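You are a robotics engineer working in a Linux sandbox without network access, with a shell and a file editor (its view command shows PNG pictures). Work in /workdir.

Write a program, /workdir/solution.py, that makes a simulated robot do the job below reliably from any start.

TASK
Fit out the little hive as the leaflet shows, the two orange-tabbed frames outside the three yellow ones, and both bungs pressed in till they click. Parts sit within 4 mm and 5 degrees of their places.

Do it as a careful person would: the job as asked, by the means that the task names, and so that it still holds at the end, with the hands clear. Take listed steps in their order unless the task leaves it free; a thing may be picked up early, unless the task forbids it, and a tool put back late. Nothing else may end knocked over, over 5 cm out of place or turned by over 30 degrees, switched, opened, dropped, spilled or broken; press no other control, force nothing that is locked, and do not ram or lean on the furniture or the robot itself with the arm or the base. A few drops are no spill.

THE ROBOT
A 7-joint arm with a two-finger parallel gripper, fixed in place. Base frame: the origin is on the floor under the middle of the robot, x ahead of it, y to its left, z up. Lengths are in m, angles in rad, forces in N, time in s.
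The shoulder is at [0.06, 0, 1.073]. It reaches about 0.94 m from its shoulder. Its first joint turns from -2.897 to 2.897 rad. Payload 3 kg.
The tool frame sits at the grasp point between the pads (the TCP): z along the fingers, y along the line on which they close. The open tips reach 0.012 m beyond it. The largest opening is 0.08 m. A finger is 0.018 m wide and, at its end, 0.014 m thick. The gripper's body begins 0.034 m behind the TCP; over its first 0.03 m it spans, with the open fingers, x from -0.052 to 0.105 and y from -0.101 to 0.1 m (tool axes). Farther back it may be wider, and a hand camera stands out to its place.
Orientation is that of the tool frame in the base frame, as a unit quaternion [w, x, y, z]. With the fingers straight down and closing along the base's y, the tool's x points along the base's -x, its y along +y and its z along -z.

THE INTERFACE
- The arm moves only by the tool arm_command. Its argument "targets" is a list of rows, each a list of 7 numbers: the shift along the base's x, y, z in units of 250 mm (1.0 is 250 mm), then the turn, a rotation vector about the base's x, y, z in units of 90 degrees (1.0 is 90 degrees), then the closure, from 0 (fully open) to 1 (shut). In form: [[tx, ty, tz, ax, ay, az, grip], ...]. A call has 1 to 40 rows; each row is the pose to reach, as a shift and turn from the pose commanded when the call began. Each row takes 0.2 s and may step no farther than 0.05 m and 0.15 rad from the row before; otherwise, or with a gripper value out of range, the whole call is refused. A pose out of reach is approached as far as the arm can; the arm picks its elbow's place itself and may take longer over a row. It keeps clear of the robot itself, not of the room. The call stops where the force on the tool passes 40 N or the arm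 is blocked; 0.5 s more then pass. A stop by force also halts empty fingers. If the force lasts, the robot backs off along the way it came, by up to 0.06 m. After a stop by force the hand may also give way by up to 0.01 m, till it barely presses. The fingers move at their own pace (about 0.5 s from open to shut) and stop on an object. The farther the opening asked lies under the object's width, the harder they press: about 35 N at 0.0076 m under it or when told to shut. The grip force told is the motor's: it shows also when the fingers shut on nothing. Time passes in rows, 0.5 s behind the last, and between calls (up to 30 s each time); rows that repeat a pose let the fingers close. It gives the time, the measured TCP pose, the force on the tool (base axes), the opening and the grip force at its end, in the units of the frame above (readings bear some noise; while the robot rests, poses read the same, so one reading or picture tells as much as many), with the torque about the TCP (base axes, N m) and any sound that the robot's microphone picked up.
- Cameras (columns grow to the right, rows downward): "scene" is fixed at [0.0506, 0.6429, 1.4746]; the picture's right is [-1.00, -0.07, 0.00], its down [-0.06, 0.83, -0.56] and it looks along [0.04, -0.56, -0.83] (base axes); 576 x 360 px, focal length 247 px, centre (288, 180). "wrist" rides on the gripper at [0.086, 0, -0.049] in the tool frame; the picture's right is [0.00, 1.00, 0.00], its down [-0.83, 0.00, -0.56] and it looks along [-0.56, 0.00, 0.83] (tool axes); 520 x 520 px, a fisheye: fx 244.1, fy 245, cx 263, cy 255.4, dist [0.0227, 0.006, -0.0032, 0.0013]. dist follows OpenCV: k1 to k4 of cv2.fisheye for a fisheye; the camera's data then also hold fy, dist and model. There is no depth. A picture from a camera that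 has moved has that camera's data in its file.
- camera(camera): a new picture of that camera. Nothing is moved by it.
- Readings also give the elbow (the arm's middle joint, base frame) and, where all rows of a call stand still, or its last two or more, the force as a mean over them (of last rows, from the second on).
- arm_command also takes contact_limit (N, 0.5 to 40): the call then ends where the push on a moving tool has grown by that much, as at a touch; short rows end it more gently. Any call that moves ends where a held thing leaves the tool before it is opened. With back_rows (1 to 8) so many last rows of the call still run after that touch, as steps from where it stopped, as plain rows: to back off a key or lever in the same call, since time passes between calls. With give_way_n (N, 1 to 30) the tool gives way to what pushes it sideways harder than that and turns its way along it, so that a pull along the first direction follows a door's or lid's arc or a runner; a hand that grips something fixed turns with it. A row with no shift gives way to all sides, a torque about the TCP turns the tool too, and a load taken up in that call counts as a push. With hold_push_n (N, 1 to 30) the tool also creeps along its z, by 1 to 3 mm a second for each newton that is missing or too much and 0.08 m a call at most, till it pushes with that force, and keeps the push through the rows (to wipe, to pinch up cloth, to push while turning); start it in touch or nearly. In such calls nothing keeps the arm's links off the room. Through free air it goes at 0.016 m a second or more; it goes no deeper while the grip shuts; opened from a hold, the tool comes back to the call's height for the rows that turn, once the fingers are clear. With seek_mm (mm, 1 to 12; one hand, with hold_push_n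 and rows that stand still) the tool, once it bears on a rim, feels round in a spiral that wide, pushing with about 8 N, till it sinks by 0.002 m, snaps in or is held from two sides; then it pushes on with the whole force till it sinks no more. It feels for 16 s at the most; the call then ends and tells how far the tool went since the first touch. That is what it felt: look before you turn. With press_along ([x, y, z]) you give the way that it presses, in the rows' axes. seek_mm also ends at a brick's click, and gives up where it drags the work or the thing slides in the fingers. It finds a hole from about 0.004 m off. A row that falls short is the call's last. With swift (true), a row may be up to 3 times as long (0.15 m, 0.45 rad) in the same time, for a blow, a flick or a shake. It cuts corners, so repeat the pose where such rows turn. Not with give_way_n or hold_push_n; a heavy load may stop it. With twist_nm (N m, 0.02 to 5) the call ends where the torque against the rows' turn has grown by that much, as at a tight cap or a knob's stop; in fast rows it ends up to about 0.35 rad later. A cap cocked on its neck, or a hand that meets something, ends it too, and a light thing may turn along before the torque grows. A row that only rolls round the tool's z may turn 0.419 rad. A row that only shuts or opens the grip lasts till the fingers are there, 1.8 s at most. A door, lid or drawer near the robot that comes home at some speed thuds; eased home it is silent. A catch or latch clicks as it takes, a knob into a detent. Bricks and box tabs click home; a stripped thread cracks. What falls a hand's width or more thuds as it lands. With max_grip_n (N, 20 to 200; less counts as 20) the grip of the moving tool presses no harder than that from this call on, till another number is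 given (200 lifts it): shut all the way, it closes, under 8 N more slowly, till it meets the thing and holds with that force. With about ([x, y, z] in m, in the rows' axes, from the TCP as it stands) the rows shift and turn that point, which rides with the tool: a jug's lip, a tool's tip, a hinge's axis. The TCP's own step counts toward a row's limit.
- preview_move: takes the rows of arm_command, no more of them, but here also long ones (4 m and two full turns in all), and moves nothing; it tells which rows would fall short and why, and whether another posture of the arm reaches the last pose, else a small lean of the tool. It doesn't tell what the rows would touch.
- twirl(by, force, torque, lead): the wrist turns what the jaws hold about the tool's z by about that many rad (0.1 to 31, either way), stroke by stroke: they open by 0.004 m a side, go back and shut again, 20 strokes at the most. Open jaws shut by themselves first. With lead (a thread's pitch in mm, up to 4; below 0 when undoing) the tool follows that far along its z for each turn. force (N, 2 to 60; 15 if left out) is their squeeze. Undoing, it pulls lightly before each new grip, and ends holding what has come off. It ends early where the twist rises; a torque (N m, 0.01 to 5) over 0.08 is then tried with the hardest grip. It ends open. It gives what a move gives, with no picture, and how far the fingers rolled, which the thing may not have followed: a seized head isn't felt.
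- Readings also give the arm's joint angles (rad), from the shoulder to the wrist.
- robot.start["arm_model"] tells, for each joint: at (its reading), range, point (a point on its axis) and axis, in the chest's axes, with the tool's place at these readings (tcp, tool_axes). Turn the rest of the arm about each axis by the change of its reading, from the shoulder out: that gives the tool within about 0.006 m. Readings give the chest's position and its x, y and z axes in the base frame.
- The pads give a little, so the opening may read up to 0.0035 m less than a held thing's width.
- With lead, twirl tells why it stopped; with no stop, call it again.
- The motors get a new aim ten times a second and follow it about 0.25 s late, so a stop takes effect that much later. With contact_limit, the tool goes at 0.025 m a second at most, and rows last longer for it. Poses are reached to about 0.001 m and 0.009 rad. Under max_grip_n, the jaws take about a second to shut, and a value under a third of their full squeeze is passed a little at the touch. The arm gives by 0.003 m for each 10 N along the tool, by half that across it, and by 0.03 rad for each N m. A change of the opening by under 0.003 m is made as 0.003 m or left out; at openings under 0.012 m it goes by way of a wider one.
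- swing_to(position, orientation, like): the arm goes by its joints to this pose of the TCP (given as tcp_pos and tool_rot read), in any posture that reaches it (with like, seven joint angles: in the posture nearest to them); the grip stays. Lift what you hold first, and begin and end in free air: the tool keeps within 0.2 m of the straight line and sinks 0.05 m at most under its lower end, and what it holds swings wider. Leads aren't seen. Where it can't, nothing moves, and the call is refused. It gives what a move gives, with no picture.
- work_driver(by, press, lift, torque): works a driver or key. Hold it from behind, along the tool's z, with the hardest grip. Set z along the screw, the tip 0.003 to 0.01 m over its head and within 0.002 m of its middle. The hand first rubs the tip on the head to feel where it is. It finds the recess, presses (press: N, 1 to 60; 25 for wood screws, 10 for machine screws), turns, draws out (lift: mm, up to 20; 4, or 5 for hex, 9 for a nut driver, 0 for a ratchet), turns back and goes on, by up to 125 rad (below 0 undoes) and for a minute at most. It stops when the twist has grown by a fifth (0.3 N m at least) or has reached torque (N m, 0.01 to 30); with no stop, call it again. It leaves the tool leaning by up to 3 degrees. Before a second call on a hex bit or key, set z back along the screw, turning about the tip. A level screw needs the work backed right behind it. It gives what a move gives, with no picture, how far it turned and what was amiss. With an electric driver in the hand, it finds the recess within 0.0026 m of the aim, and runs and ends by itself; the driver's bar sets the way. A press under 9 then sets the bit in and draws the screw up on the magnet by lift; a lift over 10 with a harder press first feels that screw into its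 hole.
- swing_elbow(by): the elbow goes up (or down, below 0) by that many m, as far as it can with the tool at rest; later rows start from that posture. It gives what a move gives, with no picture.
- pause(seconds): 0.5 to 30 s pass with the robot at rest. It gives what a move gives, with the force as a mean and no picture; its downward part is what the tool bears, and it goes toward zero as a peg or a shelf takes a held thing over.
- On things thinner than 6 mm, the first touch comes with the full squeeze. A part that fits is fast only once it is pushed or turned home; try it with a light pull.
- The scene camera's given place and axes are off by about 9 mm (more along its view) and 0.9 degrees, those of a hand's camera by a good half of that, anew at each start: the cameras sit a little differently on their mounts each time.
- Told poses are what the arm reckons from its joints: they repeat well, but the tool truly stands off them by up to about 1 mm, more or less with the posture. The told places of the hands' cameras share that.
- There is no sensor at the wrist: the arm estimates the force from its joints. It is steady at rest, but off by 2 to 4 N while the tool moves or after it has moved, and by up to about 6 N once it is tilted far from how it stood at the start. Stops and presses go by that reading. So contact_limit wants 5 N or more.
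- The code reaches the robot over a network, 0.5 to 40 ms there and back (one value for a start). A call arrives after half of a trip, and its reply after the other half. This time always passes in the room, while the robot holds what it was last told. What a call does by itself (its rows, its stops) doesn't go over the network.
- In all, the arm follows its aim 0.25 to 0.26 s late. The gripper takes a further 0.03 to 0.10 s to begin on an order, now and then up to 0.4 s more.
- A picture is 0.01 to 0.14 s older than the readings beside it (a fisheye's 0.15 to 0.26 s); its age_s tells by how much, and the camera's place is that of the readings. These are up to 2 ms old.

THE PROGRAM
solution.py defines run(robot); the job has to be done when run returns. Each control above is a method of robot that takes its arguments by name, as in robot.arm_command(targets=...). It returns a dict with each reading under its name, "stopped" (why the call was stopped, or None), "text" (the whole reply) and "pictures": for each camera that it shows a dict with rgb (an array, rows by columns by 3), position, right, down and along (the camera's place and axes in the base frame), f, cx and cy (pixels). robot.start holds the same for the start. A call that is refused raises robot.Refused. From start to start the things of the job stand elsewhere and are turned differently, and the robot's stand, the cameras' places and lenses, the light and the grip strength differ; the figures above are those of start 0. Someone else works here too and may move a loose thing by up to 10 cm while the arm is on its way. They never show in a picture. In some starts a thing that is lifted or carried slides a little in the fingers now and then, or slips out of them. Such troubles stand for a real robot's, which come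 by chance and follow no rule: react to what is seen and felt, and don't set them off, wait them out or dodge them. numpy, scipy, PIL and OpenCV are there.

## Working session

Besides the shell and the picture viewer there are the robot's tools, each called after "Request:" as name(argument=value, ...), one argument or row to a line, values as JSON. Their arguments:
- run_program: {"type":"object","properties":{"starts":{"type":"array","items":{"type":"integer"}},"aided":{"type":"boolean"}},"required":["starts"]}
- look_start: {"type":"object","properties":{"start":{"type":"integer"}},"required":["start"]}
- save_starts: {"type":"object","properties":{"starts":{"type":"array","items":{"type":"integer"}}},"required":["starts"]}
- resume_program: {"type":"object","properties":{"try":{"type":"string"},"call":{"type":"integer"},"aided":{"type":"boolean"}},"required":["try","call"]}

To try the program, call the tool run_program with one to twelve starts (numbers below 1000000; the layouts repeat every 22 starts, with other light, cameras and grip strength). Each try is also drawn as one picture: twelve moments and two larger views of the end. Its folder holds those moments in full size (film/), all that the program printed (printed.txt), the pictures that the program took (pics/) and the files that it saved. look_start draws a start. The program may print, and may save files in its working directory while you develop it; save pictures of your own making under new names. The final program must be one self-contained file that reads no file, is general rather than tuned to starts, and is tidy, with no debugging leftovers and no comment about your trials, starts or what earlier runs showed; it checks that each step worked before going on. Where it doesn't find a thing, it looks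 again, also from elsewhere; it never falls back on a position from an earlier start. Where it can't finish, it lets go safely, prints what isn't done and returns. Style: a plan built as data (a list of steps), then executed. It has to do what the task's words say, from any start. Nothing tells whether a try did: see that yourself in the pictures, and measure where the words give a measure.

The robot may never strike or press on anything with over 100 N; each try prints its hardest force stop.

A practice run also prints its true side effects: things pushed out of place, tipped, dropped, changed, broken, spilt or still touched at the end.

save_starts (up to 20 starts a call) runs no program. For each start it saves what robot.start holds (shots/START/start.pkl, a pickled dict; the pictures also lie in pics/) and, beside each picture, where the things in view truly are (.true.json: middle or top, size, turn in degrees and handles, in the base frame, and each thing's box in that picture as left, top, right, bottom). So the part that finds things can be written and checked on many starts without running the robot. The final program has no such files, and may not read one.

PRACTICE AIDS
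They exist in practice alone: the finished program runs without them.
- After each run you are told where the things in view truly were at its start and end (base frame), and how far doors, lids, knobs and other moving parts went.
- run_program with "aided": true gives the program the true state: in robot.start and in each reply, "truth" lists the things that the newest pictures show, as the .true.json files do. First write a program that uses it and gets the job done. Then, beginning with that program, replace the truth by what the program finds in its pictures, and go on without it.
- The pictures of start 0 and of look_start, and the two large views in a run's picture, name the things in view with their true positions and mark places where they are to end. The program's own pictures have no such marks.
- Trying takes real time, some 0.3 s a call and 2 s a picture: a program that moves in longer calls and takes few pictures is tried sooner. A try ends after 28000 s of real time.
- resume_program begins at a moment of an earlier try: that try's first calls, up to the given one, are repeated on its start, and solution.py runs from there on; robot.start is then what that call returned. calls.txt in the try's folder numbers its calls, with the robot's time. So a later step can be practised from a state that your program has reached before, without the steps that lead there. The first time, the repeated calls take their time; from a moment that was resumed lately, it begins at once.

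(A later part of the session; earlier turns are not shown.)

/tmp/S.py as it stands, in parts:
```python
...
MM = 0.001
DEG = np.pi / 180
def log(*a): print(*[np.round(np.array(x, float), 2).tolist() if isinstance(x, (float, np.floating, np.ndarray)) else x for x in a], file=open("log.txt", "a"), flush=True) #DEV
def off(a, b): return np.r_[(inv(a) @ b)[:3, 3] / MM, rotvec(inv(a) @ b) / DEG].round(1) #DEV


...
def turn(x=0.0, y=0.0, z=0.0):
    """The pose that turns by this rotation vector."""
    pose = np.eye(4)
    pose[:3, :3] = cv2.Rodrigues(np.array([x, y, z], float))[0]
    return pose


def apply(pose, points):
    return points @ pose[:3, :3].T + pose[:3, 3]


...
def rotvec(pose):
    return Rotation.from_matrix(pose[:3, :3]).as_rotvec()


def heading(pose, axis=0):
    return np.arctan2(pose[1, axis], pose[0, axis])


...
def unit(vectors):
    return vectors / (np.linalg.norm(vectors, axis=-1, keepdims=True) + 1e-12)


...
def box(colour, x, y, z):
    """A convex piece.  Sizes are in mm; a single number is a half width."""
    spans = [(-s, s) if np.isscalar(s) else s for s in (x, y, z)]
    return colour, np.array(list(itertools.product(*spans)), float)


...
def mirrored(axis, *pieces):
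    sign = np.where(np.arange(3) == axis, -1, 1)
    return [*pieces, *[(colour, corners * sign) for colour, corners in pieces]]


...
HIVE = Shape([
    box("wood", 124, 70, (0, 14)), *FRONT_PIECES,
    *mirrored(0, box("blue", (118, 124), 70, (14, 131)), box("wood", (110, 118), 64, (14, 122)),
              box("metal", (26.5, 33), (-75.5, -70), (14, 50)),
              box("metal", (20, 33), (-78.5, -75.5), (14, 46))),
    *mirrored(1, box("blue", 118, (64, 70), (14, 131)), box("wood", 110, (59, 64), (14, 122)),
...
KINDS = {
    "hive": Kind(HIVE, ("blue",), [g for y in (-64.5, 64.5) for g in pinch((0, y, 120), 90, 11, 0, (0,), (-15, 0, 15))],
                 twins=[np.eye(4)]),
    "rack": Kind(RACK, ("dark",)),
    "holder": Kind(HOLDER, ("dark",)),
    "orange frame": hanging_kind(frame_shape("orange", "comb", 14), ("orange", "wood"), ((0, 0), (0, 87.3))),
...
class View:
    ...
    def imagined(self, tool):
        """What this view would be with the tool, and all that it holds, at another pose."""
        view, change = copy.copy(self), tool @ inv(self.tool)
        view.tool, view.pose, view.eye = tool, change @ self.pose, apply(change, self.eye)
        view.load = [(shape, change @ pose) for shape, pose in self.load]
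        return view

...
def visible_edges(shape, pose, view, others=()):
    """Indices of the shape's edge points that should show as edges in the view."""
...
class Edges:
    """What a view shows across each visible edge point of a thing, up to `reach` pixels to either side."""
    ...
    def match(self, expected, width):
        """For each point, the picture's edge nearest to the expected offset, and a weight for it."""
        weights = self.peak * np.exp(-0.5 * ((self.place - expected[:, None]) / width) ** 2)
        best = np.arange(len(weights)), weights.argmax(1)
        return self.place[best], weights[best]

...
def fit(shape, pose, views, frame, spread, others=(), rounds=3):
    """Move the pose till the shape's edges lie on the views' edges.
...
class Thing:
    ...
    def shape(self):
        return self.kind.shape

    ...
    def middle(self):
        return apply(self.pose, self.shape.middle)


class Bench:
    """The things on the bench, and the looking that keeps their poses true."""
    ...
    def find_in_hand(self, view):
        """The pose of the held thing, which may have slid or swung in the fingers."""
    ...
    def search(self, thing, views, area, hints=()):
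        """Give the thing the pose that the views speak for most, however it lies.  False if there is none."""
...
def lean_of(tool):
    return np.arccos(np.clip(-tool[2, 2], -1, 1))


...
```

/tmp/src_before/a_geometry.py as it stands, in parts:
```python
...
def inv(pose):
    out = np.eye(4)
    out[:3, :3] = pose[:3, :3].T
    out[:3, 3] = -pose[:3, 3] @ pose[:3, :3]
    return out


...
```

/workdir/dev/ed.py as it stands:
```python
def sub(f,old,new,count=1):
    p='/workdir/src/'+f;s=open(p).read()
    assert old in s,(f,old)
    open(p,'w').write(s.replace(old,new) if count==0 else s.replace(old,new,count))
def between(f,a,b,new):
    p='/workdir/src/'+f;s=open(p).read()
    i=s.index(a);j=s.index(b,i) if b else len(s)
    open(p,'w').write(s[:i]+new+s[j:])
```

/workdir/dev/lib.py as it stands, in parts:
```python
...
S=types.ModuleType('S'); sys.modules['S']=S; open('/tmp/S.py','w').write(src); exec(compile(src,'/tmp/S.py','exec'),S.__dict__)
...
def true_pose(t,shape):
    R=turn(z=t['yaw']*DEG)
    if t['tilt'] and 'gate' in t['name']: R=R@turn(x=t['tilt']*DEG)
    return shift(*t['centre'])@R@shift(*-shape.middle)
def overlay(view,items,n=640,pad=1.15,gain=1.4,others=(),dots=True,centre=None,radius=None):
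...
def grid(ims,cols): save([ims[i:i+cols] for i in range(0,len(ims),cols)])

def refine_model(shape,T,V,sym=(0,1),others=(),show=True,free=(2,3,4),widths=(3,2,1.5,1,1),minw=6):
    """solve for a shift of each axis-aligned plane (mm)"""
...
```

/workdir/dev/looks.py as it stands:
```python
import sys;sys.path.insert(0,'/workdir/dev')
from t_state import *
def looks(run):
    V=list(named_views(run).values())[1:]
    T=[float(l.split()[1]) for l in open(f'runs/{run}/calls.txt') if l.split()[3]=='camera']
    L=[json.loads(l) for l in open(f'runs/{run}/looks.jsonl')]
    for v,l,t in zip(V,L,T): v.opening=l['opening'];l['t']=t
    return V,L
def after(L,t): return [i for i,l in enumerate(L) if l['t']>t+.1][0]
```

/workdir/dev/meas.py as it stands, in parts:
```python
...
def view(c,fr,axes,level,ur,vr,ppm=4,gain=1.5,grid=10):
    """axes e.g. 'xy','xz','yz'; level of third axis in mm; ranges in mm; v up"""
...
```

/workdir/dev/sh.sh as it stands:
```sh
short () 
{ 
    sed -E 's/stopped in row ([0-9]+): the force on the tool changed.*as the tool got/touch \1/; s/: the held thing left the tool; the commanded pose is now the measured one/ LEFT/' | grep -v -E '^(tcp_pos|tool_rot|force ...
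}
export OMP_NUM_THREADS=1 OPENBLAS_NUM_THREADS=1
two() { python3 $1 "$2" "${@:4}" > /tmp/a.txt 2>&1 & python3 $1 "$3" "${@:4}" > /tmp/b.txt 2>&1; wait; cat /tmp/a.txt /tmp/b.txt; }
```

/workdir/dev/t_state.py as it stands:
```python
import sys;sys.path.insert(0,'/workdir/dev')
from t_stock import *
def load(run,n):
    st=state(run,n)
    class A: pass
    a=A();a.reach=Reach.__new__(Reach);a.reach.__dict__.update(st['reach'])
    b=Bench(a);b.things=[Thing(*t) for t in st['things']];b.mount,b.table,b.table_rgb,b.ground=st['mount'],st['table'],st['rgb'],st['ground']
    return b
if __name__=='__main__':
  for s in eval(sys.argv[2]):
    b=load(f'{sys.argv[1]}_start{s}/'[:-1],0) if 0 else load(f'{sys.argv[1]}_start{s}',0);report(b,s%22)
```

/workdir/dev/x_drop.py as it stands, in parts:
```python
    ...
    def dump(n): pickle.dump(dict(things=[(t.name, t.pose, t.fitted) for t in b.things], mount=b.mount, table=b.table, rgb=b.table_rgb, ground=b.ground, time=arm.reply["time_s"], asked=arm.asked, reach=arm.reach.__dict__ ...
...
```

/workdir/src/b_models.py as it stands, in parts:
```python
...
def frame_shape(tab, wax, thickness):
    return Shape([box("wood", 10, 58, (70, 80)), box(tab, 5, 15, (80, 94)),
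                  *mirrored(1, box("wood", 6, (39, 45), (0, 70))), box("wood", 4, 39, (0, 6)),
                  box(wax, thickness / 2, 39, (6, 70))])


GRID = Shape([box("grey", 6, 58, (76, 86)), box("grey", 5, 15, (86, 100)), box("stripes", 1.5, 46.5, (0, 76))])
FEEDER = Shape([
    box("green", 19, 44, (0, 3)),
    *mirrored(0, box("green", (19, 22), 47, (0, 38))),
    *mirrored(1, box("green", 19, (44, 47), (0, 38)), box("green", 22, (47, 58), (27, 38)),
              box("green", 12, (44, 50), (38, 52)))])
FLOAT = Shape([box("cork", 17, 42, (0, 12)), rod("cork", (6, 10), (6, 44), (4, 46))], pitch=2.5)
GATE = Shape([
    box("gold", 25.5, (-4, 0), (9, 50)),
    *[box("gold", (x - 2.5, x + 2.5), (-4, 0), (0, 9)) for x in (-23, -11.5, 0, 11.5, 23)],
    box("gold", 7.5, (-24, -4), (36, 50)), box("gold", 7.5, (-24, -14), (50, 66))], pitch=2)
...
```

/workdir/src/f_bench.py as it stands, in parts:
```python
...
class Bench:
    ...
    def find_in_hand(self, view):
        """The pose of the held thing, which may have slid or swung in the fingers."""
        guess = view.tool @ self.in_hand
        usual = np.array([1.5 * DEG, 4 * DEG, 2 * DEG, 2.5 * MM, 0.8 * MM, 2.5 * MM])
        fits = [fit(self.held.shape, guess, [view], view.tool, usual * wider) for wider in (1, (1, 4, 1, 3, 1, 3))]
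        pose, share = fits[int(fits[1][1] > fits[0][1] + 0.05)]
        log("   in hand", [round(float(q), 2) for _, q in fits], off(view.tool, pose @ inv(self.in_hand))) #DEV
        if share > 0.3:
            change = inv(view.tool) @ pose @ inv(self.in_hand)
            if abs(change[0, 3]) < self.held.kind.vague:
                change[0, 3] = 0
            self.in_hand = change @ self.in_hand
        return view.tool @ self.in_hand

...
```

View /workdir/dev/m.png

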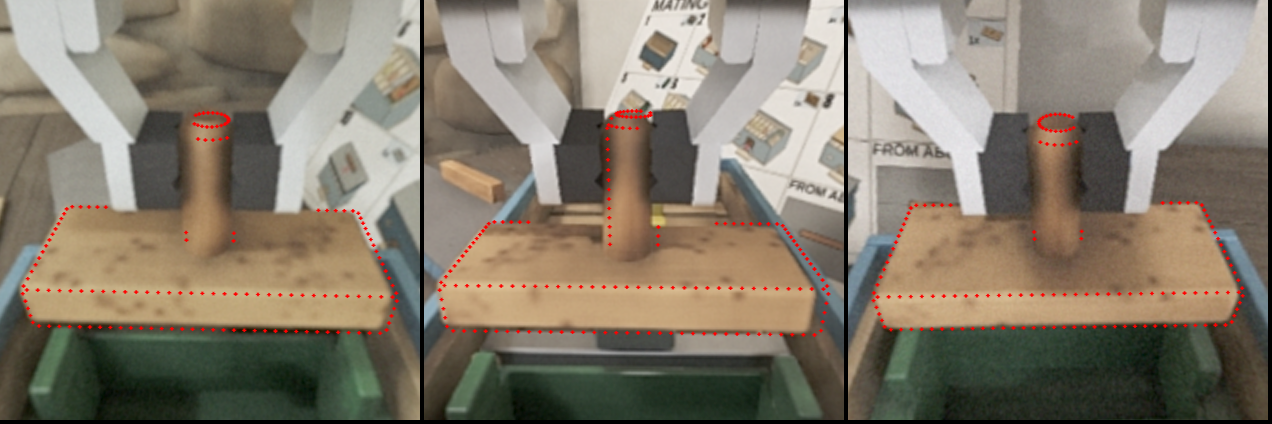

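```bash
cd /workdir; . dev/sh.sh; python3 - <<'E'
import sys;sys.path.insert(0,'dev')
from ed import *
sub('b_models.py','box("cork", 17, 42, (0, 12))','box("cork", 16.2, 41.5, (0, 12))')
sub('f_bench.py','(1, 4, 1, 3, 1, 3)','(1, 4, 3, 3, 1, 3)')
E
for s in 36 37; do echo "## $s"; sed -n '/== gate/,/== crown/p' runs/021_start$s/log.txt | grep -v "search\|state\|confirm hive\|stop: " | short 130; done
```

```text
## 36
== gate in front of the entrance 591.3
  way gate False False 15.0 14.0 51.0 67.0 [565.28, -48.6, 743.72] 61.0 True
   confirm gate 0.83 0.98 [0.1, -0.0, -0.2, -0.0, 0.2, -0.0]
   grip 50.6 35.6 [0.2, -0.2, -0.5, -0.1, -0.4, 0.0]
  TROUBLE stopped in row 6 LEFT
   seen gate 0.69 0.92 [575.93, 22.41, 752.19] 90.0
   TRUTH look 52 [([0.577, 0.023, 0.752], 90)] hive frame [209.34, -204.38, 12.0]
  way gate True False 35.0 57.5 15.0 31.0 [732.26, 215.7, 756.69] 2.5 True
   confirm gate 0.79 0.09 [-0.3, 0.0, 0.4, -0.0, -0.6, 0.0]
   confirm gate 0.73 0.96 [-0.0, 0.0, 0.2, -0.0, -0.1, 0.0]
   grip 15.9 35.1 [0.0, -0.2, 0.6, 0.2, -0.1, -0.2]
   in hand [0.89, 0.9] [-0.8, -0.0, -1.0, -0.2, -2.0, 0.2]
   left (0, 0) 34.41 [-4.5, -1.6, -3.8] [0.0, -0.43, 0.35]
   in hand [0.82, 0.84] [1.2, -0.0, 0.0, -0.1, 0.9, 0.1]
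   left (0, 0) 30.32 [-3.4, -3.0, 0.8] [0.09, -0.28, 0.46]
   in hand [0.78, 0.89] [-0.3, -0.0, -0.2, -0.0, -3.6, 0.1]
   in hand [0.87, 0.89] [-0.9, -0.0, 0.5, -0.1, 0.1, 0.1]
   left (0, -1.5) 5.45 [-3.1, -2.5, -0.4] [0.08, -0.14, 0.44]
   in hand [0.79, 0.79] [-4.6, -0.0, 0.5, 0.1, -4.3, -0.1]
   in hand [0.74, 0.6] [-0.8, 0.0, 1.1, -0.0, -5.8, -0.0]
   in hand [0.83, 0.8] [-1.0, -0.0, 1.0, 0.0, 3.2, -0.0]
   in hand [0.85, 0.67] [-1.3, 0.2, 0.6, -0.2, 1.2, -0.3]
   in hand [0.83, 0.65] [-1.5, 0.1, 0.5, -0.0, 0.9, -0.2]
   in hand [0.85, 0.87] [-0.8, -0.2, 0.5, 0.3, 0.6, 0.3]
  TROUBLE the gate does not go in
   in hand [0.78, 0.76] [0.7, -0.2, 0.8, 0.3, 0.9, 0.3]
   seen gate 0.71 0.96 [574.23, 19.76, 752.19] 90.0
   TRUTH look 71 [([0.575, 0.02, 0.752], 90)] hive frame [211.71, -206.72, 12.0]
  way gate True False 35.0 57.5 15.0 31.0 [732.99, 215.27, 759.19] 2.5 True
   confirm gate 0.79 0.11 [-0.5, 0.0, 0.7, 0.0, 0.5, -0.0]
   confirm gate 0.71 0.94 [0.2, 0.0, 0.3, 0.0, 0.5, -0.0]
   grip 15.9 35.8 [0.3, -0.6, -0.1, -0.3, 0.0, -0.2]
   in hand [0.9, 0.73] [-0.7, -0.0, -0.2, -0.1, -2.0, 0.1]
   left (0, 0) 27.83 [-1.9, -2.1, -1.9] [0.08, -0.24, 0.26]
   in hand [0.83, 0.62] [0.5, -0.0, -0.0, 0.2, 0.3, -0.3]
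   left (0, 0) 0.16 [-0.7, -3.6, -2.3] [0.18, -0.39, 0.57]
   sits gate 0.59 [0.9, 0.4, -0.6, 2.1, -0.7, -0.1]
== crown board on the hive 935.0
## 37
== gate in front of the entrance 493.3
  way gate False False 15.0 14.0 51.0 67.0 [480.36, -85.32, 743.41] 61.0 True
   confirm gate 0.75 0.75 [0.1, 0.0, 0.3, -0.0, -0.3, 0.0]
   grip 50.4 43.8 [0.5, 0.1, -0.1, 0.3, -0.1, 0.0]
   in hand [0.62, 0.62] [-0.0, 1.1, -0.2, -0.6, 0.2, -0.3]
   put down 0.24
   confirm gate 0.58 0.97 [0.8, 0.6, -1.1, -0.0, -0.8, -0.4]
  way gate True False 56.0 2.5 15.0 31.0 [696.46, 245.76, 771.37] 2.5 True
   confirm gate 0.64 0.97 [0.5, -0.7, 1.2, 0.0, 0.6, 0.3]
   grip 15.5 44.6 [0.3, -0.2, -0.2, -0.1, -0.4, -0.0]
  TROUBLE stopped in row 9 LEFT
   seen gate 0.7 0.98 [487.5, -154.21, 751.87] 90.0
   TRUTH look 44 [([0.489, -0.154, 0.752], 90)] hive frame [229.75, 318.1, 12.0]
  way gate False False 0.0 0.0 15.0 31.0 [447.37, -124.95, 739.87] 90.0 True
   confirm gate 0.73 0.96 [-0.3, 0.0, -0.1, -0.0, -0.2, 0.0]
   grip 15.5 44.2 [-0.2, -0.0, -0.3, -0.2, -0.3, -0.4]
   in hand [0.68, 0.67] [0.3, 0.7, 0.2, -0.5, 0.8, 0.0]
   put down 0.71
   confirm gate 0.72 0.98 [0.3, 0.0, 0.0, 0.0, -0.2, 0.0]
  way gate True False 35.0 57.5 15.0 31.0 [696.46, 245.76, 753.87] 2.5 True
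   confirm gate 0.71 0.94 [0.3, 0.0, 0.7, -0.0, 0.4, -0.0]
   met at [-36.8, -0.3, -52.4, 0.1, -0.0, 0.2] [-0.9, -0.7, 0.3] [-0.01, -0.13, 0.03]
  TROUBLE the hand met something on its way to the gate
   seen gate 0.65 0.98 [480.24, -120.21, 751.87] 90.0
   TRUTH look 54 [([0.481, -0.12, 0.752], 90)] hive frame [235.21, 283.77, 12.0]
  way gate True False 35.0 57.5 15.0 31.0 [696.46, 245.76, 753.87] 2.5 True
   confirm gate 0.72 0.93 [0.5, -0.0, 0.5, 0.0, 0.2, 0.0]
   grip 15.9 43.8 [-0.0, -0.6, 0.7, -0.3, -0.0, -0.1]
   in hand [0.84, 0.86] [-1.5, -0.0, -0.3, -0.1, -1.3, 0.2]
   left (0, 0) 4.51 [1.4, 1.7, 0.2] [0.28, 0.05, -0.1]
   in hand [0.88, 0.89] [-0.3, -0.0, 0.5, 0.2, -0.2, -0.3]
   left (0, 0) -1.86 [-1.5, -3.3, 0.3] [0.05, 0.04, 0.15]
   sits gate 0.58 [-0.9, -0.3, -2.8, 1.5, 0.5, 0.1]
== crown board on the hive 788.1
```

```bash
cd /workdir; . dev/sh.sh; sed -n '/== gate/,/== crown/p' runs/021_start36/log.txt | grep "stop: \|left\|confirm hive" | short 110 | sed -n 2,24p; cat > /tmp/v.py <<'E'
import sys;sys.path.insert(0,'/workdir/dev')
from looks import *
V,L=looks('021_start36')
ims=[]
for i,l in enumerate(L):
    if l['held']=='gate':
        H=np.array([t for t in l['things'] if t[0]=='hive'][0][1])
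        th=[t for t in l['truth'] if t['name']=='hive box'][0]; tc=[t for t in l['truth'] if t['name']=='entrance gate']
        TH=true_pose(th,HIVE)
        print(i,'hive est-true',off(TH,H)[[0,1,2,5]],'gate',[((apply(inv(TH),np.array(t['centre']))/MM).round(1).tolist(),t['yaw']-th['yaw'],t['tilt']) for t in tc],'tcp',(apply(inv(TH),V[i].tool[:3,3])/MM).round(1))
        if i in (60,64): ims.append(overlay(V[i],[(HIVE,H)],n=500,centre=(0,-70,90),radius=110))
grid(ims,3)
E
python3 /tmp/v.py
```

```text
  TROUBLE stopped in row 6 LEFT
   confirm hive 0.71 0.79 [0.3, -0.2, 0.0, 0.0, 0.0, 0.0]
   stop: touch 6 [] [-4.5, -1.6, -3.8] [0.0, -0.43, 0.35]
   left (0, 0) 34.41 [-4.5, -1.6, -3.8] [0.0, -0.43, 0.35]
   confirm hive 0.71 0.79 [0.2, 0.7, 0.0, 0.0, 0.0, 0.0]
   stop: touch 9 [] [-3.4, -3.0, 0.8] [0.09, -0.28, 0.46]
   left (0, 0) 30.32 [-3.4, -3.0, 0.8] [0.09, -0.28, 0.46]
   confirm hive 0.72 0.77 [-0.1, 0.4, 0.0, 0.0, 0.0, -0.0]
   stop: touch 7 [] [-2.2, -2.5, -2.4] [0.07, -0.28, 0.36]
   confirm hive 0.71 0.79 [-0.1, -0.2, 0.0, 0.0, 0.0, 0.0]
   stop: touch 21 [] [-3.1, -2.5, -0.4] [0.08, -0.14, 0.44]
   left (0, -1.5) 5.45 [-3.1, -2.5, -0.4] [0.08, -0.14, 0.44]
   confirm hive 0.69 0.79 [0.0, -0.2, 0.0, 0.0, 0.0, 0.0]
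   stop: touch 8 [] [-3.8, -2.3, -0.6] [-0.03, -0.36, 0.33]
   confirm hive 0.72 0.79 [0.2, -0.2, 0.0, 0.0, 0.0, -0.0]
   stop: touch 9 [] [-3.1, -2.6, -0.1] [-0.08, -0.24, 0.44]
   confirm hive 0.71 0.81 [-0.2, 0.3, 0.0, 0.0, 0.0, 0.0]
   stop: touch 9 [] [-3.3, -1.2, -0.5] [0.08, -0.32, 0.4]
   confirm hive 0.7 0.8 [0.2, 0.1, 0.0, 0.0, 0.0, -0.0]
   stop: touch 9 [] [-3.0, -1.4, 0.1] [0.08, -0.23, 0.36]
   confirm hive 0.7 0.8 [-0.0, -0.0, 0.0, 0.0, 0.0, -0.0]
   stop: touch 10 [] [-1.8, -3.4, 1.1] [-0.03, -0.12, 0.34]
   confirm hive 0.7 0.79 [-0.1, 0.1, 0.0, 0.0, 0.0, 0.0]
60 hive est-true [ 0.4 -0.7  0.7 -0.3] gate [([0.1, -84.4, 185.5], 0.0, 3)] tcp [ -0.6 -93.6 212.8]
61 hive est-true [-0.2 -2.   0.7 -0.3] gate [([0.0, -83.4, 184.5], 0.0, 2)] tcp [ -1.1 -91.9 212.6]
62 hive est-true [ 0.  -1.4  0.7 -0.3] gate [([0.3, -85.4, 183.5], 0.0, 1)] tcp [ -1.2 -93.2 211.9]
63 hive est-true [-0.1 -1.   0.7 -0.3] gate [([-1.0, -83.5, 185.5], 0.0, 5)] tcp [ -1.8 -92.8 212.6]
64 hive est-true [-0.1 -1.2  0.7 -0.3] gate [([-1.0, -83.5, 186.5], 0.0, 4)] tcp [ -1.9 -93.2 213.6]
65 hive est-true [-0.1 -1.4  0.7 -0.3] gate [([-1.2, -81.5, 190.5], 0.0, 8)] tcp [ -1.6 -92.9 217.4]
66 hive est-true [ 0.1 -1.6  0.7 -0.3] gate [([-0.4, -79.4, 192.5], 0.0, 14)] tcp [ -0.9 -93.7 218.5]
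67 hive est-true [-0.1 -1.2  0.7 -0.3] gate [([-0.3, -80.4, 193.5], 0.0, 11)] tcp [ -0.9 -93.5 219.5]
68 hive est-true [ 0.  -1.2  0.7 -0.3] gate [([-0.3, -80.4, 193.5], 0.0, 10)] tcp [ -1.1 -92.7 220.5]
69 hive est-true [ 0.  -1.2  0.7 -0.3] gate [([-0.2, -81.4, 195.5], 0.0, 9)] tcp [ -1.6 -93.  222.7]
70 hive est-true [-0.1 -1.1  0.7 -0.3] gate [([208.8, -194.2, 159.5], -3.0, 84)] tcp [ 209.4 -168.2  169.2]
79 hive est-true [-0.1 -1.1  0.7 -0.3] gate [([0.1, -84.4, 184.5], 0.0, 2)] tcp [ -0.5 -94.2 212.5]
80 hive est-true [ 0.2 -1.2  0.7 -0.3] gate [([0.0, -83.4, 184.5], 0.0, 2)] tcp [ -0.8 -92.4 212.9]
```

View /workdir/dev/m.png

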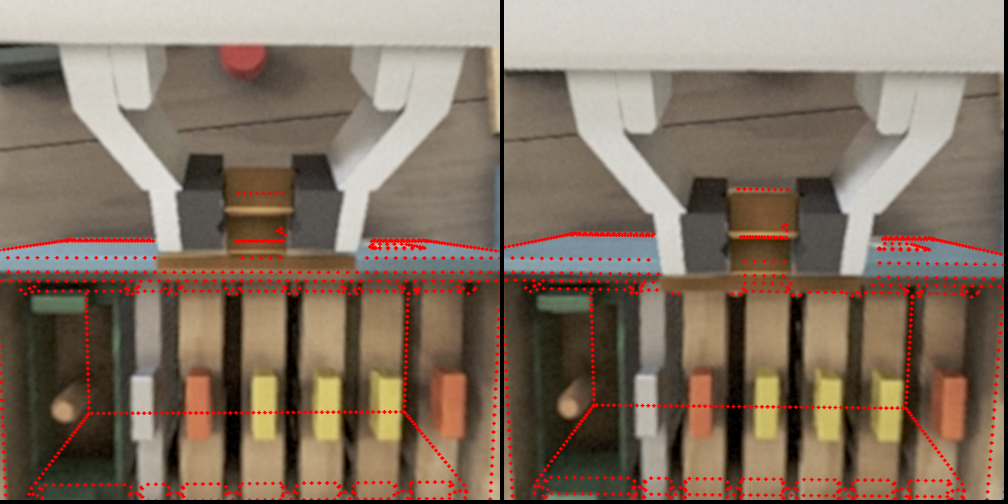

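```bash
cd /workdir; cat > dev/tries.py <<'E'
import glob,re,collections,sys
D=collections.defaultdict(list)
for f in sorted(g for a in sys.argv[1:] for g in glob.glob(f'runs/{a}_*/log.txt')):
    s=f.split('start')[1].split('/')[0];cur=None
    for l in open(f):
        if l.startswith('  way'):
            m=re.match(r'  way ([a-z ]+) (True|False) \w+ ([\d.]+) ([\d.]+)',l);cur=[]
            if m[2]=='True': D[m[1]].append((s,round(float(m[4])),cur))
        if l.startswith('   left'): cur.append(round(float(re.search(r'\) ([-\d.]+)',l)[1])))
for k,v in D.items(): print(k,len(v),' '.join(f'{s}@{a}:{c}'.replace(' ','') for s,a,c in v if len(c)>1 or k=='gate'))
E
python3 dev/tries.py 021
```

```text
orange frame 22 
yellow frame 33 33@0:[8,1] 35@0:[10,9,2] 36@15:[28,28,2]
grid 11 
feeder 14 33@15:[27,27,-1] 36@0:[26,27,26,-2] 38@0:[11,-1]
float 15 31@0:[31,32,32,32,-1] 32@15:[32,32,33,32,32,0] 33@15:[36,37,51,40] 33@15:[32,32,32,32,33,32] 33@15:[32,32,32,32,32] 33@15:[35,36,33,46,33,32,32,46,47,0] 36@0:[32,33,33,33,31,32,0] 39@0:[31,-1] 40@0:[33,33,46,32,0] 41@0:[32,33,33,0]
gate 15 31@2:[0] 32@2:[0] 33@3:[0] 34@2:[-1] 35@2:[] 35@42:[1] 36@58:[34,30,5] 36@58:[28,0] 37@2:[] 37@58:[] 37@58:[5,-2] 38@2:[0] 39@2:[0] 40@2:[0] 41@2:[0]
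crown board 11 37@0:[4,4,9,5,0] 40@0:[5,0]
bung 26 
roof 11 
```

```bash
cd /workdir; cat > /tmp/v.py <<'E'
import sys;sys.path.insert(0,'/workdir/dev')
from looks import *
S.log=lambda *a:None
import pickle
TN={'orange frame':'full comb frame','yellow frame':'wax sheet frame','grid':'queen excluder grid','feeder':'green feeder','float':'cork float','gate':'entrance gate','crown board':'crown board','bung':'red bung','roof':'hive roof'}
data={}
for s in range(31,42):
    V,L=looks(f'021_start{s}')
    for i,l in enumerate(L):
        if l['held'] and not L[i-1]['held']:
            c=[t for t in l['truth'] if t['name']==TN[l['held']]]
            if not c: continue
            t=min(c,key=lambda t:np.linalg.norm(V[i].tool[:3,3]-t['centre']))
            v=V[i];v.likeness={};v.image=None
            data.setdefault(l['held'],[]).append((s,v,t))
pickle.dump(data,open('/tmp/held.pkl','wb'))
E
python3 /tmp/v.py; cat > dev/t_held.py <<'E'
import sys;sys.path.insert(0,'/workdir/dev')
from lib import *
import pickle
S.log=lambda *a:None
np.set_printoptions(precision=1,suppress=True,linewidth=150)
data=pickle.load(open('/tmp/held.pkl','rb'))
for name in sys.argv[1].split(','):
    k=KINDS[name];E=[];ims=[]
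    for s,v,t in data[name]:
        if t['tilt']>1: continue
        v.image=cv2.GaussianBlur(v.rgb.astype(np.float32),(0,0),0.6)
        T=true_pose(t,k.shape)
        b=Bench(None);b.held=Thing(name,T);b.in_hand=inv(v.tool)@T
        P=b.find_in_hand(v)
        low=np.array([k.shape.middle[0],k.shape.middle[1],0])
        yaw=turn(z=heading(v.tool))[:3,:3]
        E.append(np.r_[(apply(P,low)-apply(T,low))@yaw/MM,rotvec(P@inv(T))@yaw/DEG])
        if len(sys.argv)>2: print(s,E[-1],round(lean_of(v.tool)/DEG),apply(inv(T),v.tool[:3,3])/MM)
        if len(ims)<6: ims.append(overlay(v,[(k.shape,T)],n=400,pad=1.0))
    E=np.array(E);print(name,len(E),'mean',E.mean(0),'sd',E.std(0))
grid(ims,3)
E
python3 dev/t_held.py 'orange frame,yellow frame,grid,float,crown board,bung,roof'; python3 dev/t_held.py feeder v
```

```text
orange frame 22 mean [ 1.6 -0.5  0.6 -0.   0.  -0. ] sd [0.6 1.1 0.6 0.3 0.4 0.2]
yellow frame 33 mean [ 1.5 -0.7  0.9 -0.1  0.2 -0.1] sd [0.8 0.9 0.7 0.3 0.8 0.4]
grid 11 mean [-0.  -0.8 -0.2 -0.3  0.5  0.2] sd [1.6 1.1 0.5 0.5 1.  0.6]
float 15 mean [-0.2 -0.4  0.4  0.1 -0.6 -0.1] sd [0.5 0.7 0.7 0.4 0.6 0.4]
crown board 10 mean [ 0.1 -0.3  0.2 -0.  -0.1 -0.1] sd [1.  0.6 0.4 0.3 0.4 0.3]
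bung 23 mean [ 0.1 -0.6  0.3 -0.  -0.  -0. ] sd [0.8 0.6 0.5 0.3 0.4 0.1]
roof 11 mean [-0.1 -0.5 -0.6  0.   0.  -0.1] sd [0.5 0.7 0.5 0.2 0.4 0.3]
31 [ 0.  -1.  -0.6  0.  -0.1  0.6] 0 [  0.6 -47.4  49.4]
32 [-2.   0.1 -0.6 -0.1 -0.7 -0.5] 0 [ 1.  44.2 51.2]
33 [-2.5 -0.9 -0.5 -0.3  0.1  0.2] 15 [-0.5 47.3 54. ]
34 [ 1.1 -0.7  0.2  0.3  0.1 -0.1] 15 [-0.8 44.9 54.2]
36 [-2.7 -0.5 -1.1 -0.6  0.8  0.2] 0 [  1.  -45.4  50.6]
37 [-0.5 -1.5 -0.4 -0.4  0.6  0.1] 0 [ -0.7 -48.8  50.3]
38 [ 0.1 -0.1 -2.   0.1 -0.2 -0.5] 0 [ -1.1 -47.8  53.5]
39 [-0.7  0.3 -1.6 -0.  -0.  -0.3] 0 [  0.2 -44.8  49.9]
40 [0.2 0.1 0.1 1.4 0.6 0. ] 0 [  0.1 -43.8  51.1]
41 [-1.   0.4 -0.4  0.6  0.9 -0.2] 0 [-0.4 47.5 50.2]
feeder 10 mean [-0.8 -0.4 -0.7  0.1  0.2 -0.1] sd [1.2 0.6 0.6 0.5 0.5 0.3]
```

View /workdir/dev/m.png

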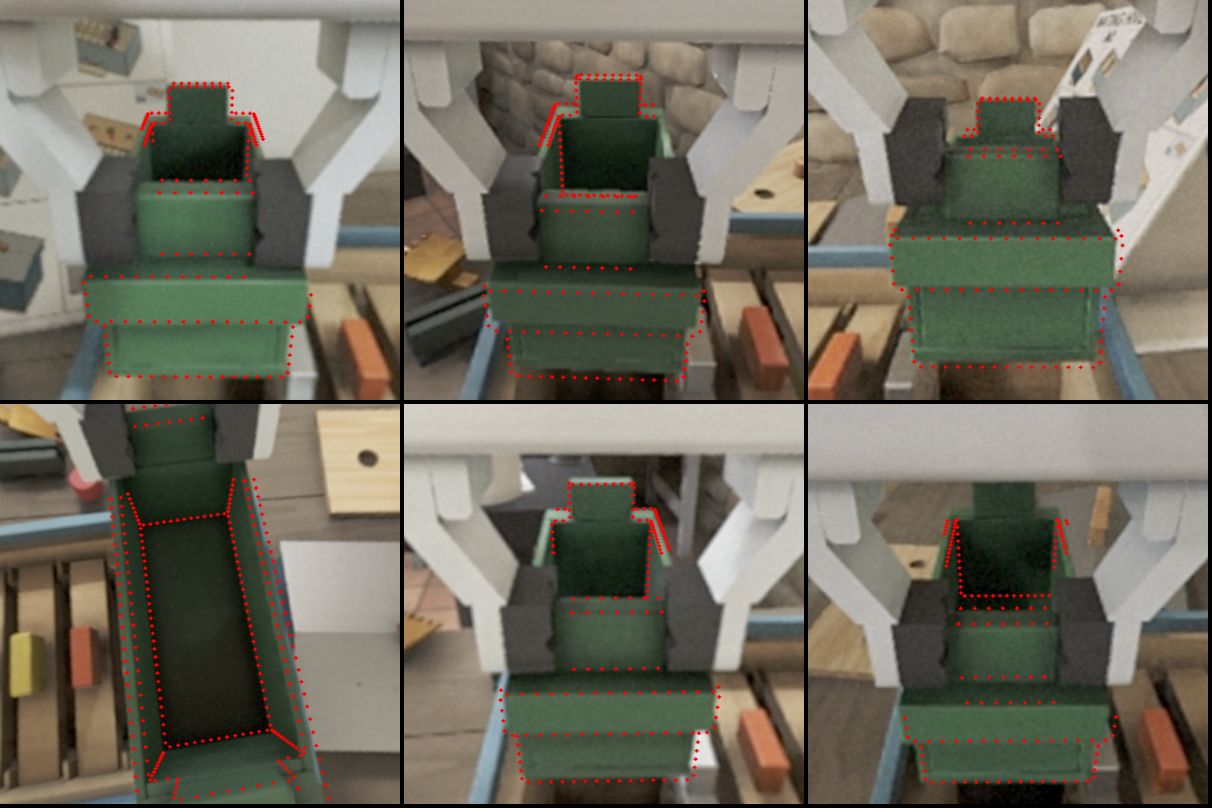

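```bash
cd /workdir; . dev/sh.sh; cat > /tmp/v.py <<'E'
import sys;sys.path.insert(0,'/workdir/dev')
from lib import *
import pickle
S.log=lambda *a:None
np.set_printoptions(precision=1,suppress=True,linewidth=150)
data=pickle.load(open('/tmp/held.pkl','rb'))
_init=Edges.__init__
R=[0]
def init(self,shape,pose,view,others,reach):
    if not hasattr(shape,'edge0'): shape.edge0=shape.edge.copy()
    idx=visible_edges(shape,pose,view,others)
    sight=unit(apply(inv(pose),view.eye)-shape.edge0)
    m=unit(np.cross(sight,shape.tangent)); mid=unit(shape.one+shape.two)
    m*=np.sign((m*mid).sum(1))[:,None]
    sil=((sight*shape.one).sum(1)*(sight*shape.two).sum(1)<0)[:,None]
    half=(mid*shape.one).sum(1)[:,None]
    shape.edge=shape.edge0+R[0]*MM*(np.where(sil,m,mid)-mid/half)*(half<0.9)
    ve=S.visible_edges;S.visible_edges=lambda *a:idx
    _init(self,shape,pose,view,others,reach)
    S.visible_edges=ve;shape.edge=shape.edge0
Edges.__init__=init
for name in sys.argv[1].split(','):
  for R[0] in (0,0.8,1.4,2):
    k=KINDS[name];E=[];Q=[]
    for s,v,t in data[name][:16]:
        if t['tilt']>1 and name!='gate' or t['tilt']>4: continue
        v.image=cv2.GaussianBlur(v.rgb.astype(np.float32),(0,0),0.6)
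        T=true_pose(t,k.shape)
        P,q=fit(k.shape,T,[v],v.tool,np.array([1.5 * DEG, 4 * DEG, 2 * DEG, 2.5 * MM, 0.8 * MM, 2.5 * MM]))
        low=np.array([k.shape.middle[0],k.shape.middle[1],0])
        yaw=turn(z=heading(v.tool))[:3,:3]
        E.append(np.r_[(apply(P,low)-apply(T,low))@yaw/MM,rotvec(P@inv(T))@yaw/DEG]);Q.append(q)
    E=np.array(E);print(name[:6],R[0],len(E),'mean',E.mean(0),'sd',E.std(0),round(np.mean(Q),3))
E
two /tmp/v.py 'orange frame,yellow frame,grid,feeder' 'crown board,gate,roof'
```

```text
orange 0 16 mean [ 1.5 -0.8  0.6 -0.1  0.   0. ] sd [0.6 1.  0.6 0.3 0.5 0.2] 0.698
orange 0.8 16 mean [ 2.1 -0.8  1.3 -0.1  0.1  0. ] sd [0.6 1.  0.6 0.3 0.4 0.3] 0.679
orange 1.4 16 mean [ 2.5 -0.8  1.7 -0.1  0.   0. ] sd [0.6 1.  0.6 0.3 0.5 0.3] 0.656
orange 2 16 mean [ 3.  -0.8  2.1 -0.1 -0.1  0. ] sd [0.6 1.  0.6 0.3 0.4 0.3] 0.637
yellow 0 16 mean [ 1.5 -1.1  1.1 -0.2  0.2  0. ] sd [0.7 0.7 0.7 0.3 0.7 0.4] 0.677
yellow 0.8 16 mean [ 1.8 -1.   1.2 -0.1  0.1 -0. ] sd [0.8 0.8 0.6 0.3 0.6 0.4] 0.667
yellow 1.4 16 mean [ 2.1 -1.   1.2 -0.2 -0.2  0. ] sd [0.8 0.8 0.6 0.3 0.6 0.4] 0.633
yellow 2 16 mean [ 2.4 -1.   1.3 -0.2 -0.4  0.1] sd [0.8 0.7 0.7 0.3 0.6 0.4] 0.597
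grid 0 11 mean [-0.  -0.8 -0.2 -0.3  0.5  0.2] sd [1.6 1.1 0.5 0.5 1.  0.6] 0.617
grid 0.8 11 mean [ 0.6 -0.8  0.4 -0.3  0.5  0.3] sd [1.6 1.1 0.6 0.5 1.  0.7] 0.607
grid 1.4 11 mean [ 1.1 -0.8  0.8 -0.3  0.5  0.4] sd [1.6 1.1 0.7 0.5 0.9 0.8] 0.585
grid 2 11 mean [ 1.6 -0.7  1.2 -0.2  0.5  0.4] sd [1.6 1.1 0.7 0.6 0.9 0.8] 0.552
feeder 0 10 mean [-0.8 -0.4 -0.7  0.1  0.2 -0.1] sd [1.2 0.6 0.6 0.5 0.5 0.3] 0.66
feeder 0.8 10 mean [-0.1 -0.3 -0.4  0.1 -0.1 -0.1] sd [1.  0.7 0.6 0.7 0.4 0.3] 0.66
feeder 1.4 10 mean [ 0.3 -0.5 -0.2 -0.1 -0.2 -0.1] sd [0.9 0.7 0.7 0.6 0.4 0.3] 0.63
feeder 2 10 mean [ 0.7 -0.3  0.1 -0.1 -0.2 -0.1] sd [0.9 0.7 0.8 0.5 0.5 0.3] 0.598
crown  0 10 mean [ 0.1 -0.3  0.2 -0.  -0.1 -0.1] sd [1.  0.6 0.4 0.3 0.4 0.3] 0.764
crown  0.8 10 mean [ 0.4 -0.3  0.5 -0.   0.  -0.1] sd [1.  0.6 0.4 0.3 0.4 0.3] 0.729
crown  1.4 10 mean [ 0.6 -0.3  0.8 -0.1  0.  -0.1] sd [1.  0.6 0.4 0.3 0.4 0.3] 0.693
crown  2 10 mean [ 0.8 -0.3  1.  -0.1  0.1 -0.1] sd [1.  0.6 0.4 0.3 0.4 0.3] 0.669
gate 0 8 mean [-1.9  0.  -0.2  0.2  1.1 -0.2] sd [1.3 0.4 0.8 0.2 0.8 0.4] 0.735
gate 0.8 8 mean [-1.3  0.   0.2  0.2  0.7 -0. ] sd [1.5 0.4 0.8 0.2 1.  0.4] 0.736
gate 1.4 8 mean [-0.6  0.   0.4  0.2  0.2 -0.1] sd [1.2 0.4 1.  0.2 0.8 0.4] 0.72
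gate 2 8 mean [-0.5  0.1  0.8  0.2  0.4 -0.1] sd [2.  0.5 1.1 0.2 1.6 0.3] 0.712
roof 0 11 mean [-0.5 -0.5 -0.7  0.   0.  -0.1] sd [0.7 0.7 0.5 0.2 0.4 0.3] 0.749
roof 0.8 11 mean [-0.3 -0.5 -0.4 -0.   0.  -0.1] sd [0.7 0.7 0.5 0.2 0.4 0.3] 0.745
roof 1.4 11 mean [ 0.1 -0.5 -0.2 -0.   0.  -0.1] sd [0.7 0.7 0.5 0.2 0.4 0.3] 0.736
roof 2 11 mean [ 0.3 -0.5  0.  -0.   0.  -0.1] sd [0.6 0.7 0.5 0.2 0.4 0.3] 0.719
```

```bash
cd /workdir; . dev/sh.sh; cat > /tmp/v.py <<'E'
import sys;sys.path.insert(0,'/workdir/dev')
from lib import *
import pickle
data=pickle.load(open('/tmp/held.pkl','rb'))
ims=[]
for name in sys.argv[1].split(','):
    k=KINDS[name];V=[]
    for s,v,t in data[name]:
        if t['tilt']>1 and name!='gate' or t['tilt']>4: continue
        v.image=cv2.GaussianBlur(v.rgb.astype(np.float32),(0,0),0.6)
        T=true_pose(t,k.shape)
        T=fit(k.shape,T,[v],v.tool,np.array([1 * DEG, 0, 1 * DEG, 0, 1 * MM, 0]))[0]
        V.append(v.imagined(inv(T)@v.tool))
    print(name,len(V));refine_model(k.shape,np.eye(4),V,free=(2,),sym=(0,) if name=='gate' else (0,1),minw=60)
    ims+=[overlay(V[j],[(k.shape,np.eye(4))],n=400,pad=.8) for j in (1,4,7)[:1+(len(V)>7)]]
grid(ims,3)
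E
python3 /tmp/v.py 'orange frame,yellow frame,grid,feeder,gate'
```

```text
orange frame 22
x4+ -> 4.4 (1215) | x5+ -> 4.5 (1255) | x6+ -> 6.8 (1124) | x7+ -> 6.6 (2168) | x10+ -> 9.9 (5227) | y15+ -> 15.1 (64) | y39- -> 39.6 (161) | y39+ -> 39.4 (2952) | y45+ -> 45.1 (2759) | y58+ -> 57.7 (1026) | z0- -> -0.8 (460) | z6- -> 3.3 (452) | z70- -> 68.9 (2756) | z80- -> 79.8 (809) | z80+ -> 79.6 (4024) | z94+ -> 94.2 (2249)
pose [0.44]
yellow frame 33
x1+ -> -0.3 (3087) | x4+ -> 4.6 (4691) | x5+ -> 4.4 (2052) | x6+ -> 7.2 (2751) | x10+ -> 9.8 (6938) | y39- -> 38.6 (4588) | y39+ -> 39.5 (3393) | y45+ -> 44.7 (4074) | y58+ -> 57.7 (1443) | z0- -> 0.1 (782) | z6- -> 2.8 (937) | z6+ -> 6.5 (897) | z70- -> 69.0 (3641) | z80- -> 79.9 (1487) | z80+ -> 79.6 (6282) | z94+ -> 94.2 (3635)
pose [0.18]
grid 11
x1.5+ -> 0.5 (1103) | x5+ -> 4.4 (887) | x6+ -> 5.9 (2269) | y15+ -> 15.1 (66) | y46.5+ -> 47.4 (1270) | y58+ -> 57.5 (400) | z0- -> -1.6 (213) | z76- -> 75.1 (1059) | z86- -> 85.8 (559) | z86+ -> 85.5 (2202) | z100+ -> 100.3 (1316)
pose [-0.33]
feeder 10
x12+ -> 11.8 (665) | x19- -> 19.2 (2908) | x19+ -> 19.1 (1973) | x22+ -> 21.9 (3890) | y44- -> 44.7 (1074) | y44+ -> 43.1 (214) | y47+ -> 47.8 (246) | y50+ -> 50.4 (484) | y58+ -> 58.2 (1196) | z0- -> 1.2 (167) | z3+ -> 4.7 (94) | z27- -> 26.5 (248) | z38- -> 37.4 (164) | z38+ -> 37.3 (1196) | z52+ -> 52.0 (825)
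pose [-0.07]
gate 12
x2.5+ -> 2.5 (426) | x7.5+ -> 7.5 (1088) | x9- -> 9.0 (706) | x14+ -> 13.8 (386) | x20.5- -> 20.4 (618) | x25.5+ -> 25.3 (2823) | y-24- -> -24.0 (146) | y-14+ -> -15.2 (424) | y-4- -> -3.7 (407) | y0+ -> 0.3 (1633) | z0- -> 1.5 (163) | z9- -> 10.3 (202) | z50- -> 49.8 (157) | z50+ -> 50.4 (1631) | z66+ -> 66.2 (751)
pose [-0.09]
```

View /workdir/dev/m.png

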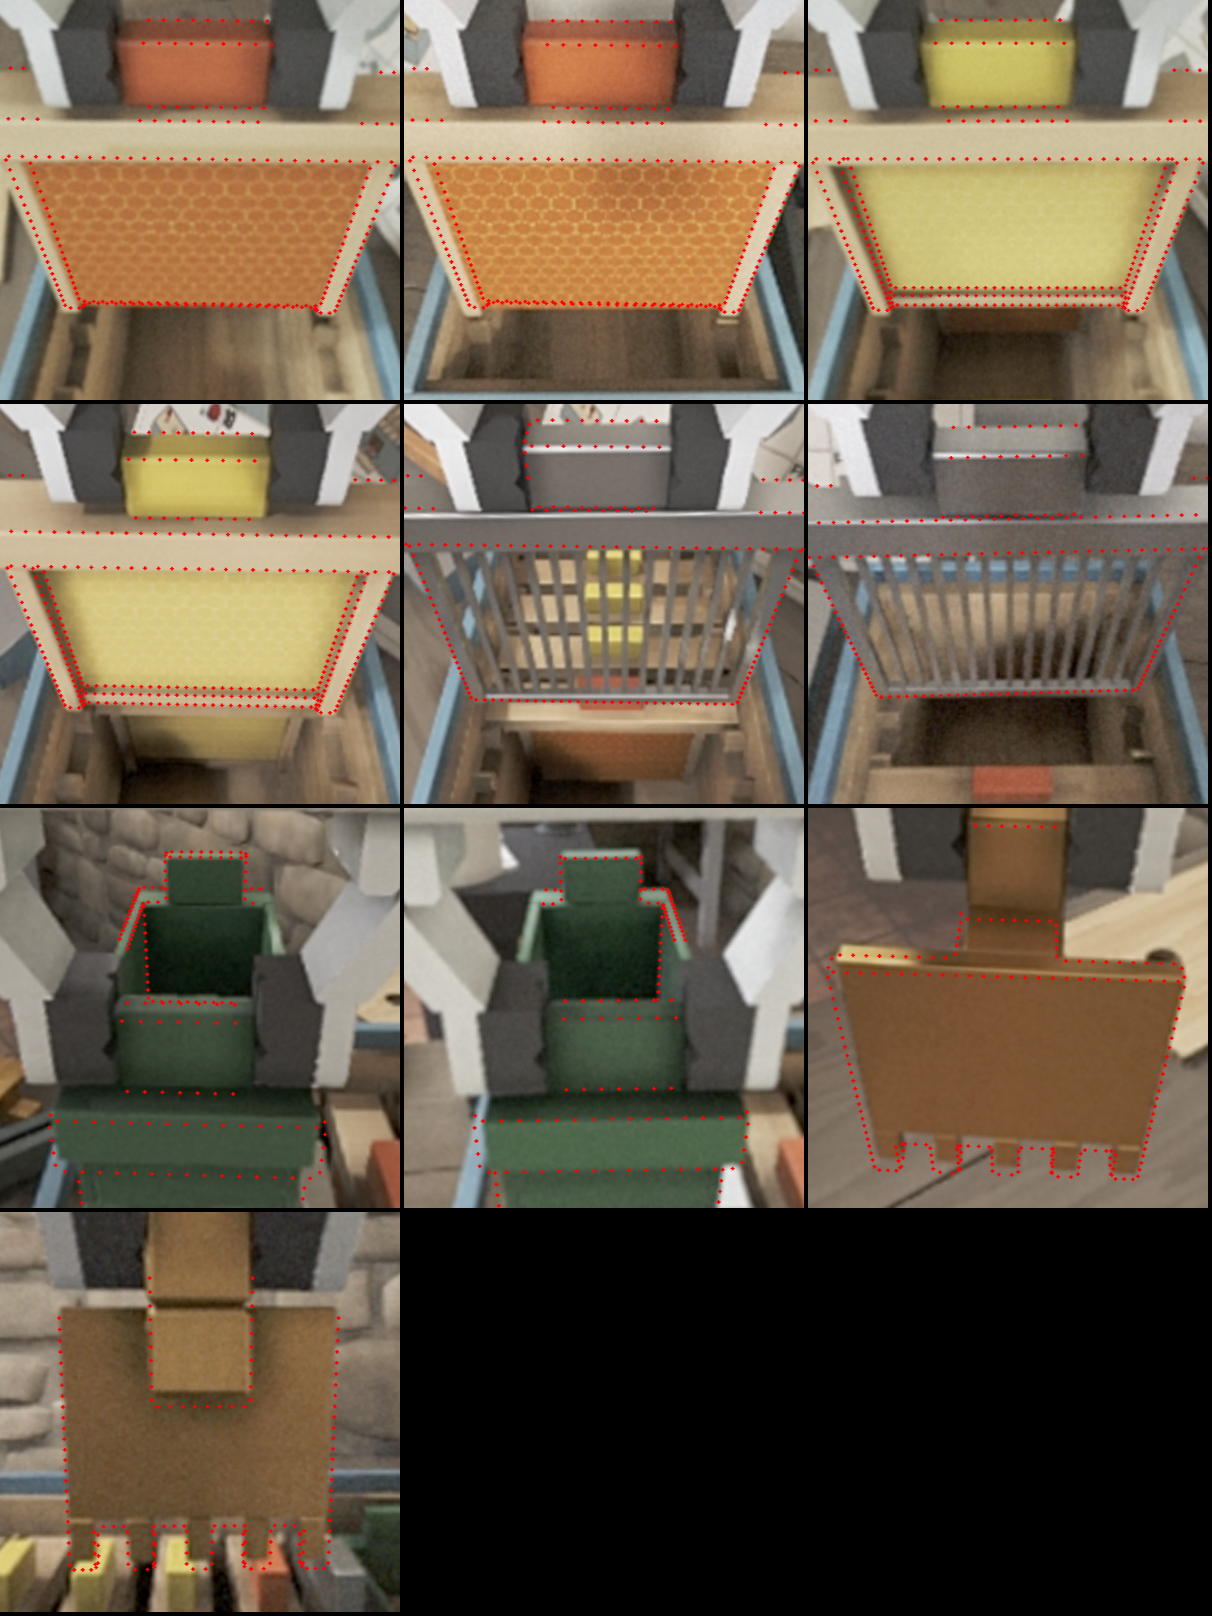

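```bash
cd /workdir; . dev/sh.sh; python3 - <<'E'
import sys;sys.path.insert(0,'dev')
from ed import *
sub('b_models.py','''box("wood", 10, 58, (70, 80)), box(tab, 5, 15, (80, 94)),
                  *mirrored(1, box("wood", 6, (39, 45), (0, 70))), box("wood", 4, 39, (0, 6)),
                  box(wax, thickness / 2, 39, (6, 70))''','''box("wood", 10, 58, (69.3, 79.7)), box(tab, 4.5, 15, (79.7, 94)),
                  *mirrored(1, box("wood", 7, (39, 45), (0, 69.3))), box("wood", 4.6, 39, (0, 6)),
                  box(wax, thickness / 2, 39, (6, 69.3))''')
sub('b_models.py','box("grey", 6, 58, (76, 86)), box("grey", 5, 15, (86, 100)), box("stripes", 1.5, 46.5, (0, 76))','box("grey", 6, 58, (75.3, 85.7)), box("grey", 4.5, 15, (85.7, 100)), box("stripes", 1.5, 47, (0, 75.3))')
sub('b_models.py','''box("green", (19, 22), 47, (0, 38))),
    *mirrored(1, box("green", 19, (44, 47), (0, 38)), box("green", 22, (47, 58), (27, 38)),
              box("green", 12, (44, 50), (38, 52)))''','''box("green", (19, 21.8), 47, (0, 37.5))),
    *mirrored(1, box("green", 19, (44, 47), (0, 37.5)), box("green", 21.8, (47, 58), (27, 37.5)),
              box("green", 11.8, (44, 50), (37.5, 52)))''')
sub('b_models.py','box("gold", 25.5, (-4, 0), (9, 50))','box("gold", 25.3, (-4, 0), (10, 50))')
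sub('b_models.py','(-4, 0), (0, 9)) for x in','(-4, 0), (0.7, 10)) for x in')
E
sed -i "s/if t\['tilt'\]>1: continue/if t['tilt']>1+3*(name=='gate'): continue/" dev/t_held.py; two dev/t_held.py 'orange frame,yellow frame' 'grid,feeder,gate'; python3 - <<'E'
import sys;sys.path.insert(0,'/workdir/dev')
from lib import *
for n in ('orange frame','yellow frame','grid','gate'):
    k=KINDS[n]
    for r in k.rests: z=np.sort(apply(r,k.shape.corners)[:,2]/MM);print(n,np.unique(z.round(1))[:4])
E
```

```text
orange frame 22 mean [ 1.3 -0.5  0.5 -0.1 -0.2 -0. ] sd [0.6 1.  0.6 0.3 0.4 0.2]
yellow frame 33 mean [ 0.6 -0.7  0.3 -0.1  0.  -0. ] sd [0.5 0.9 0.6 0.3 0.3 0.4]
grid 11 mean [-0.2 -0.6 -0.2 -0.2 -0.   0. ] sd [1.3 0.9 0.8 0.3 1.2 0.4]
feeder 10 mean [-0.5 -0.4 -0.3  0.   0.  -0.1] sd [1.  0.6 0.6 0.4 0.4 0.3]
gate 12 mean [-0.7  0.   0.1  0.2  0.4 -0.1] sd [1.6 0.6 0.8 0.5 1.  0.4]
orange frame [ 0.   6.  69.3 79.7]
orange frame [0.  0.3 0.8 2.4]
yellow frame [ 0.   6.  69.3 79.7]
yellow frame [-0.   1.   1.6  2.4]
grid [0.  0.6 2.1 3. ]
gate [ 0. 10. 20. 24.]
gate [0.  0.4 3.9 4.9]
gate [ 0.  4. 14. 24.]
```

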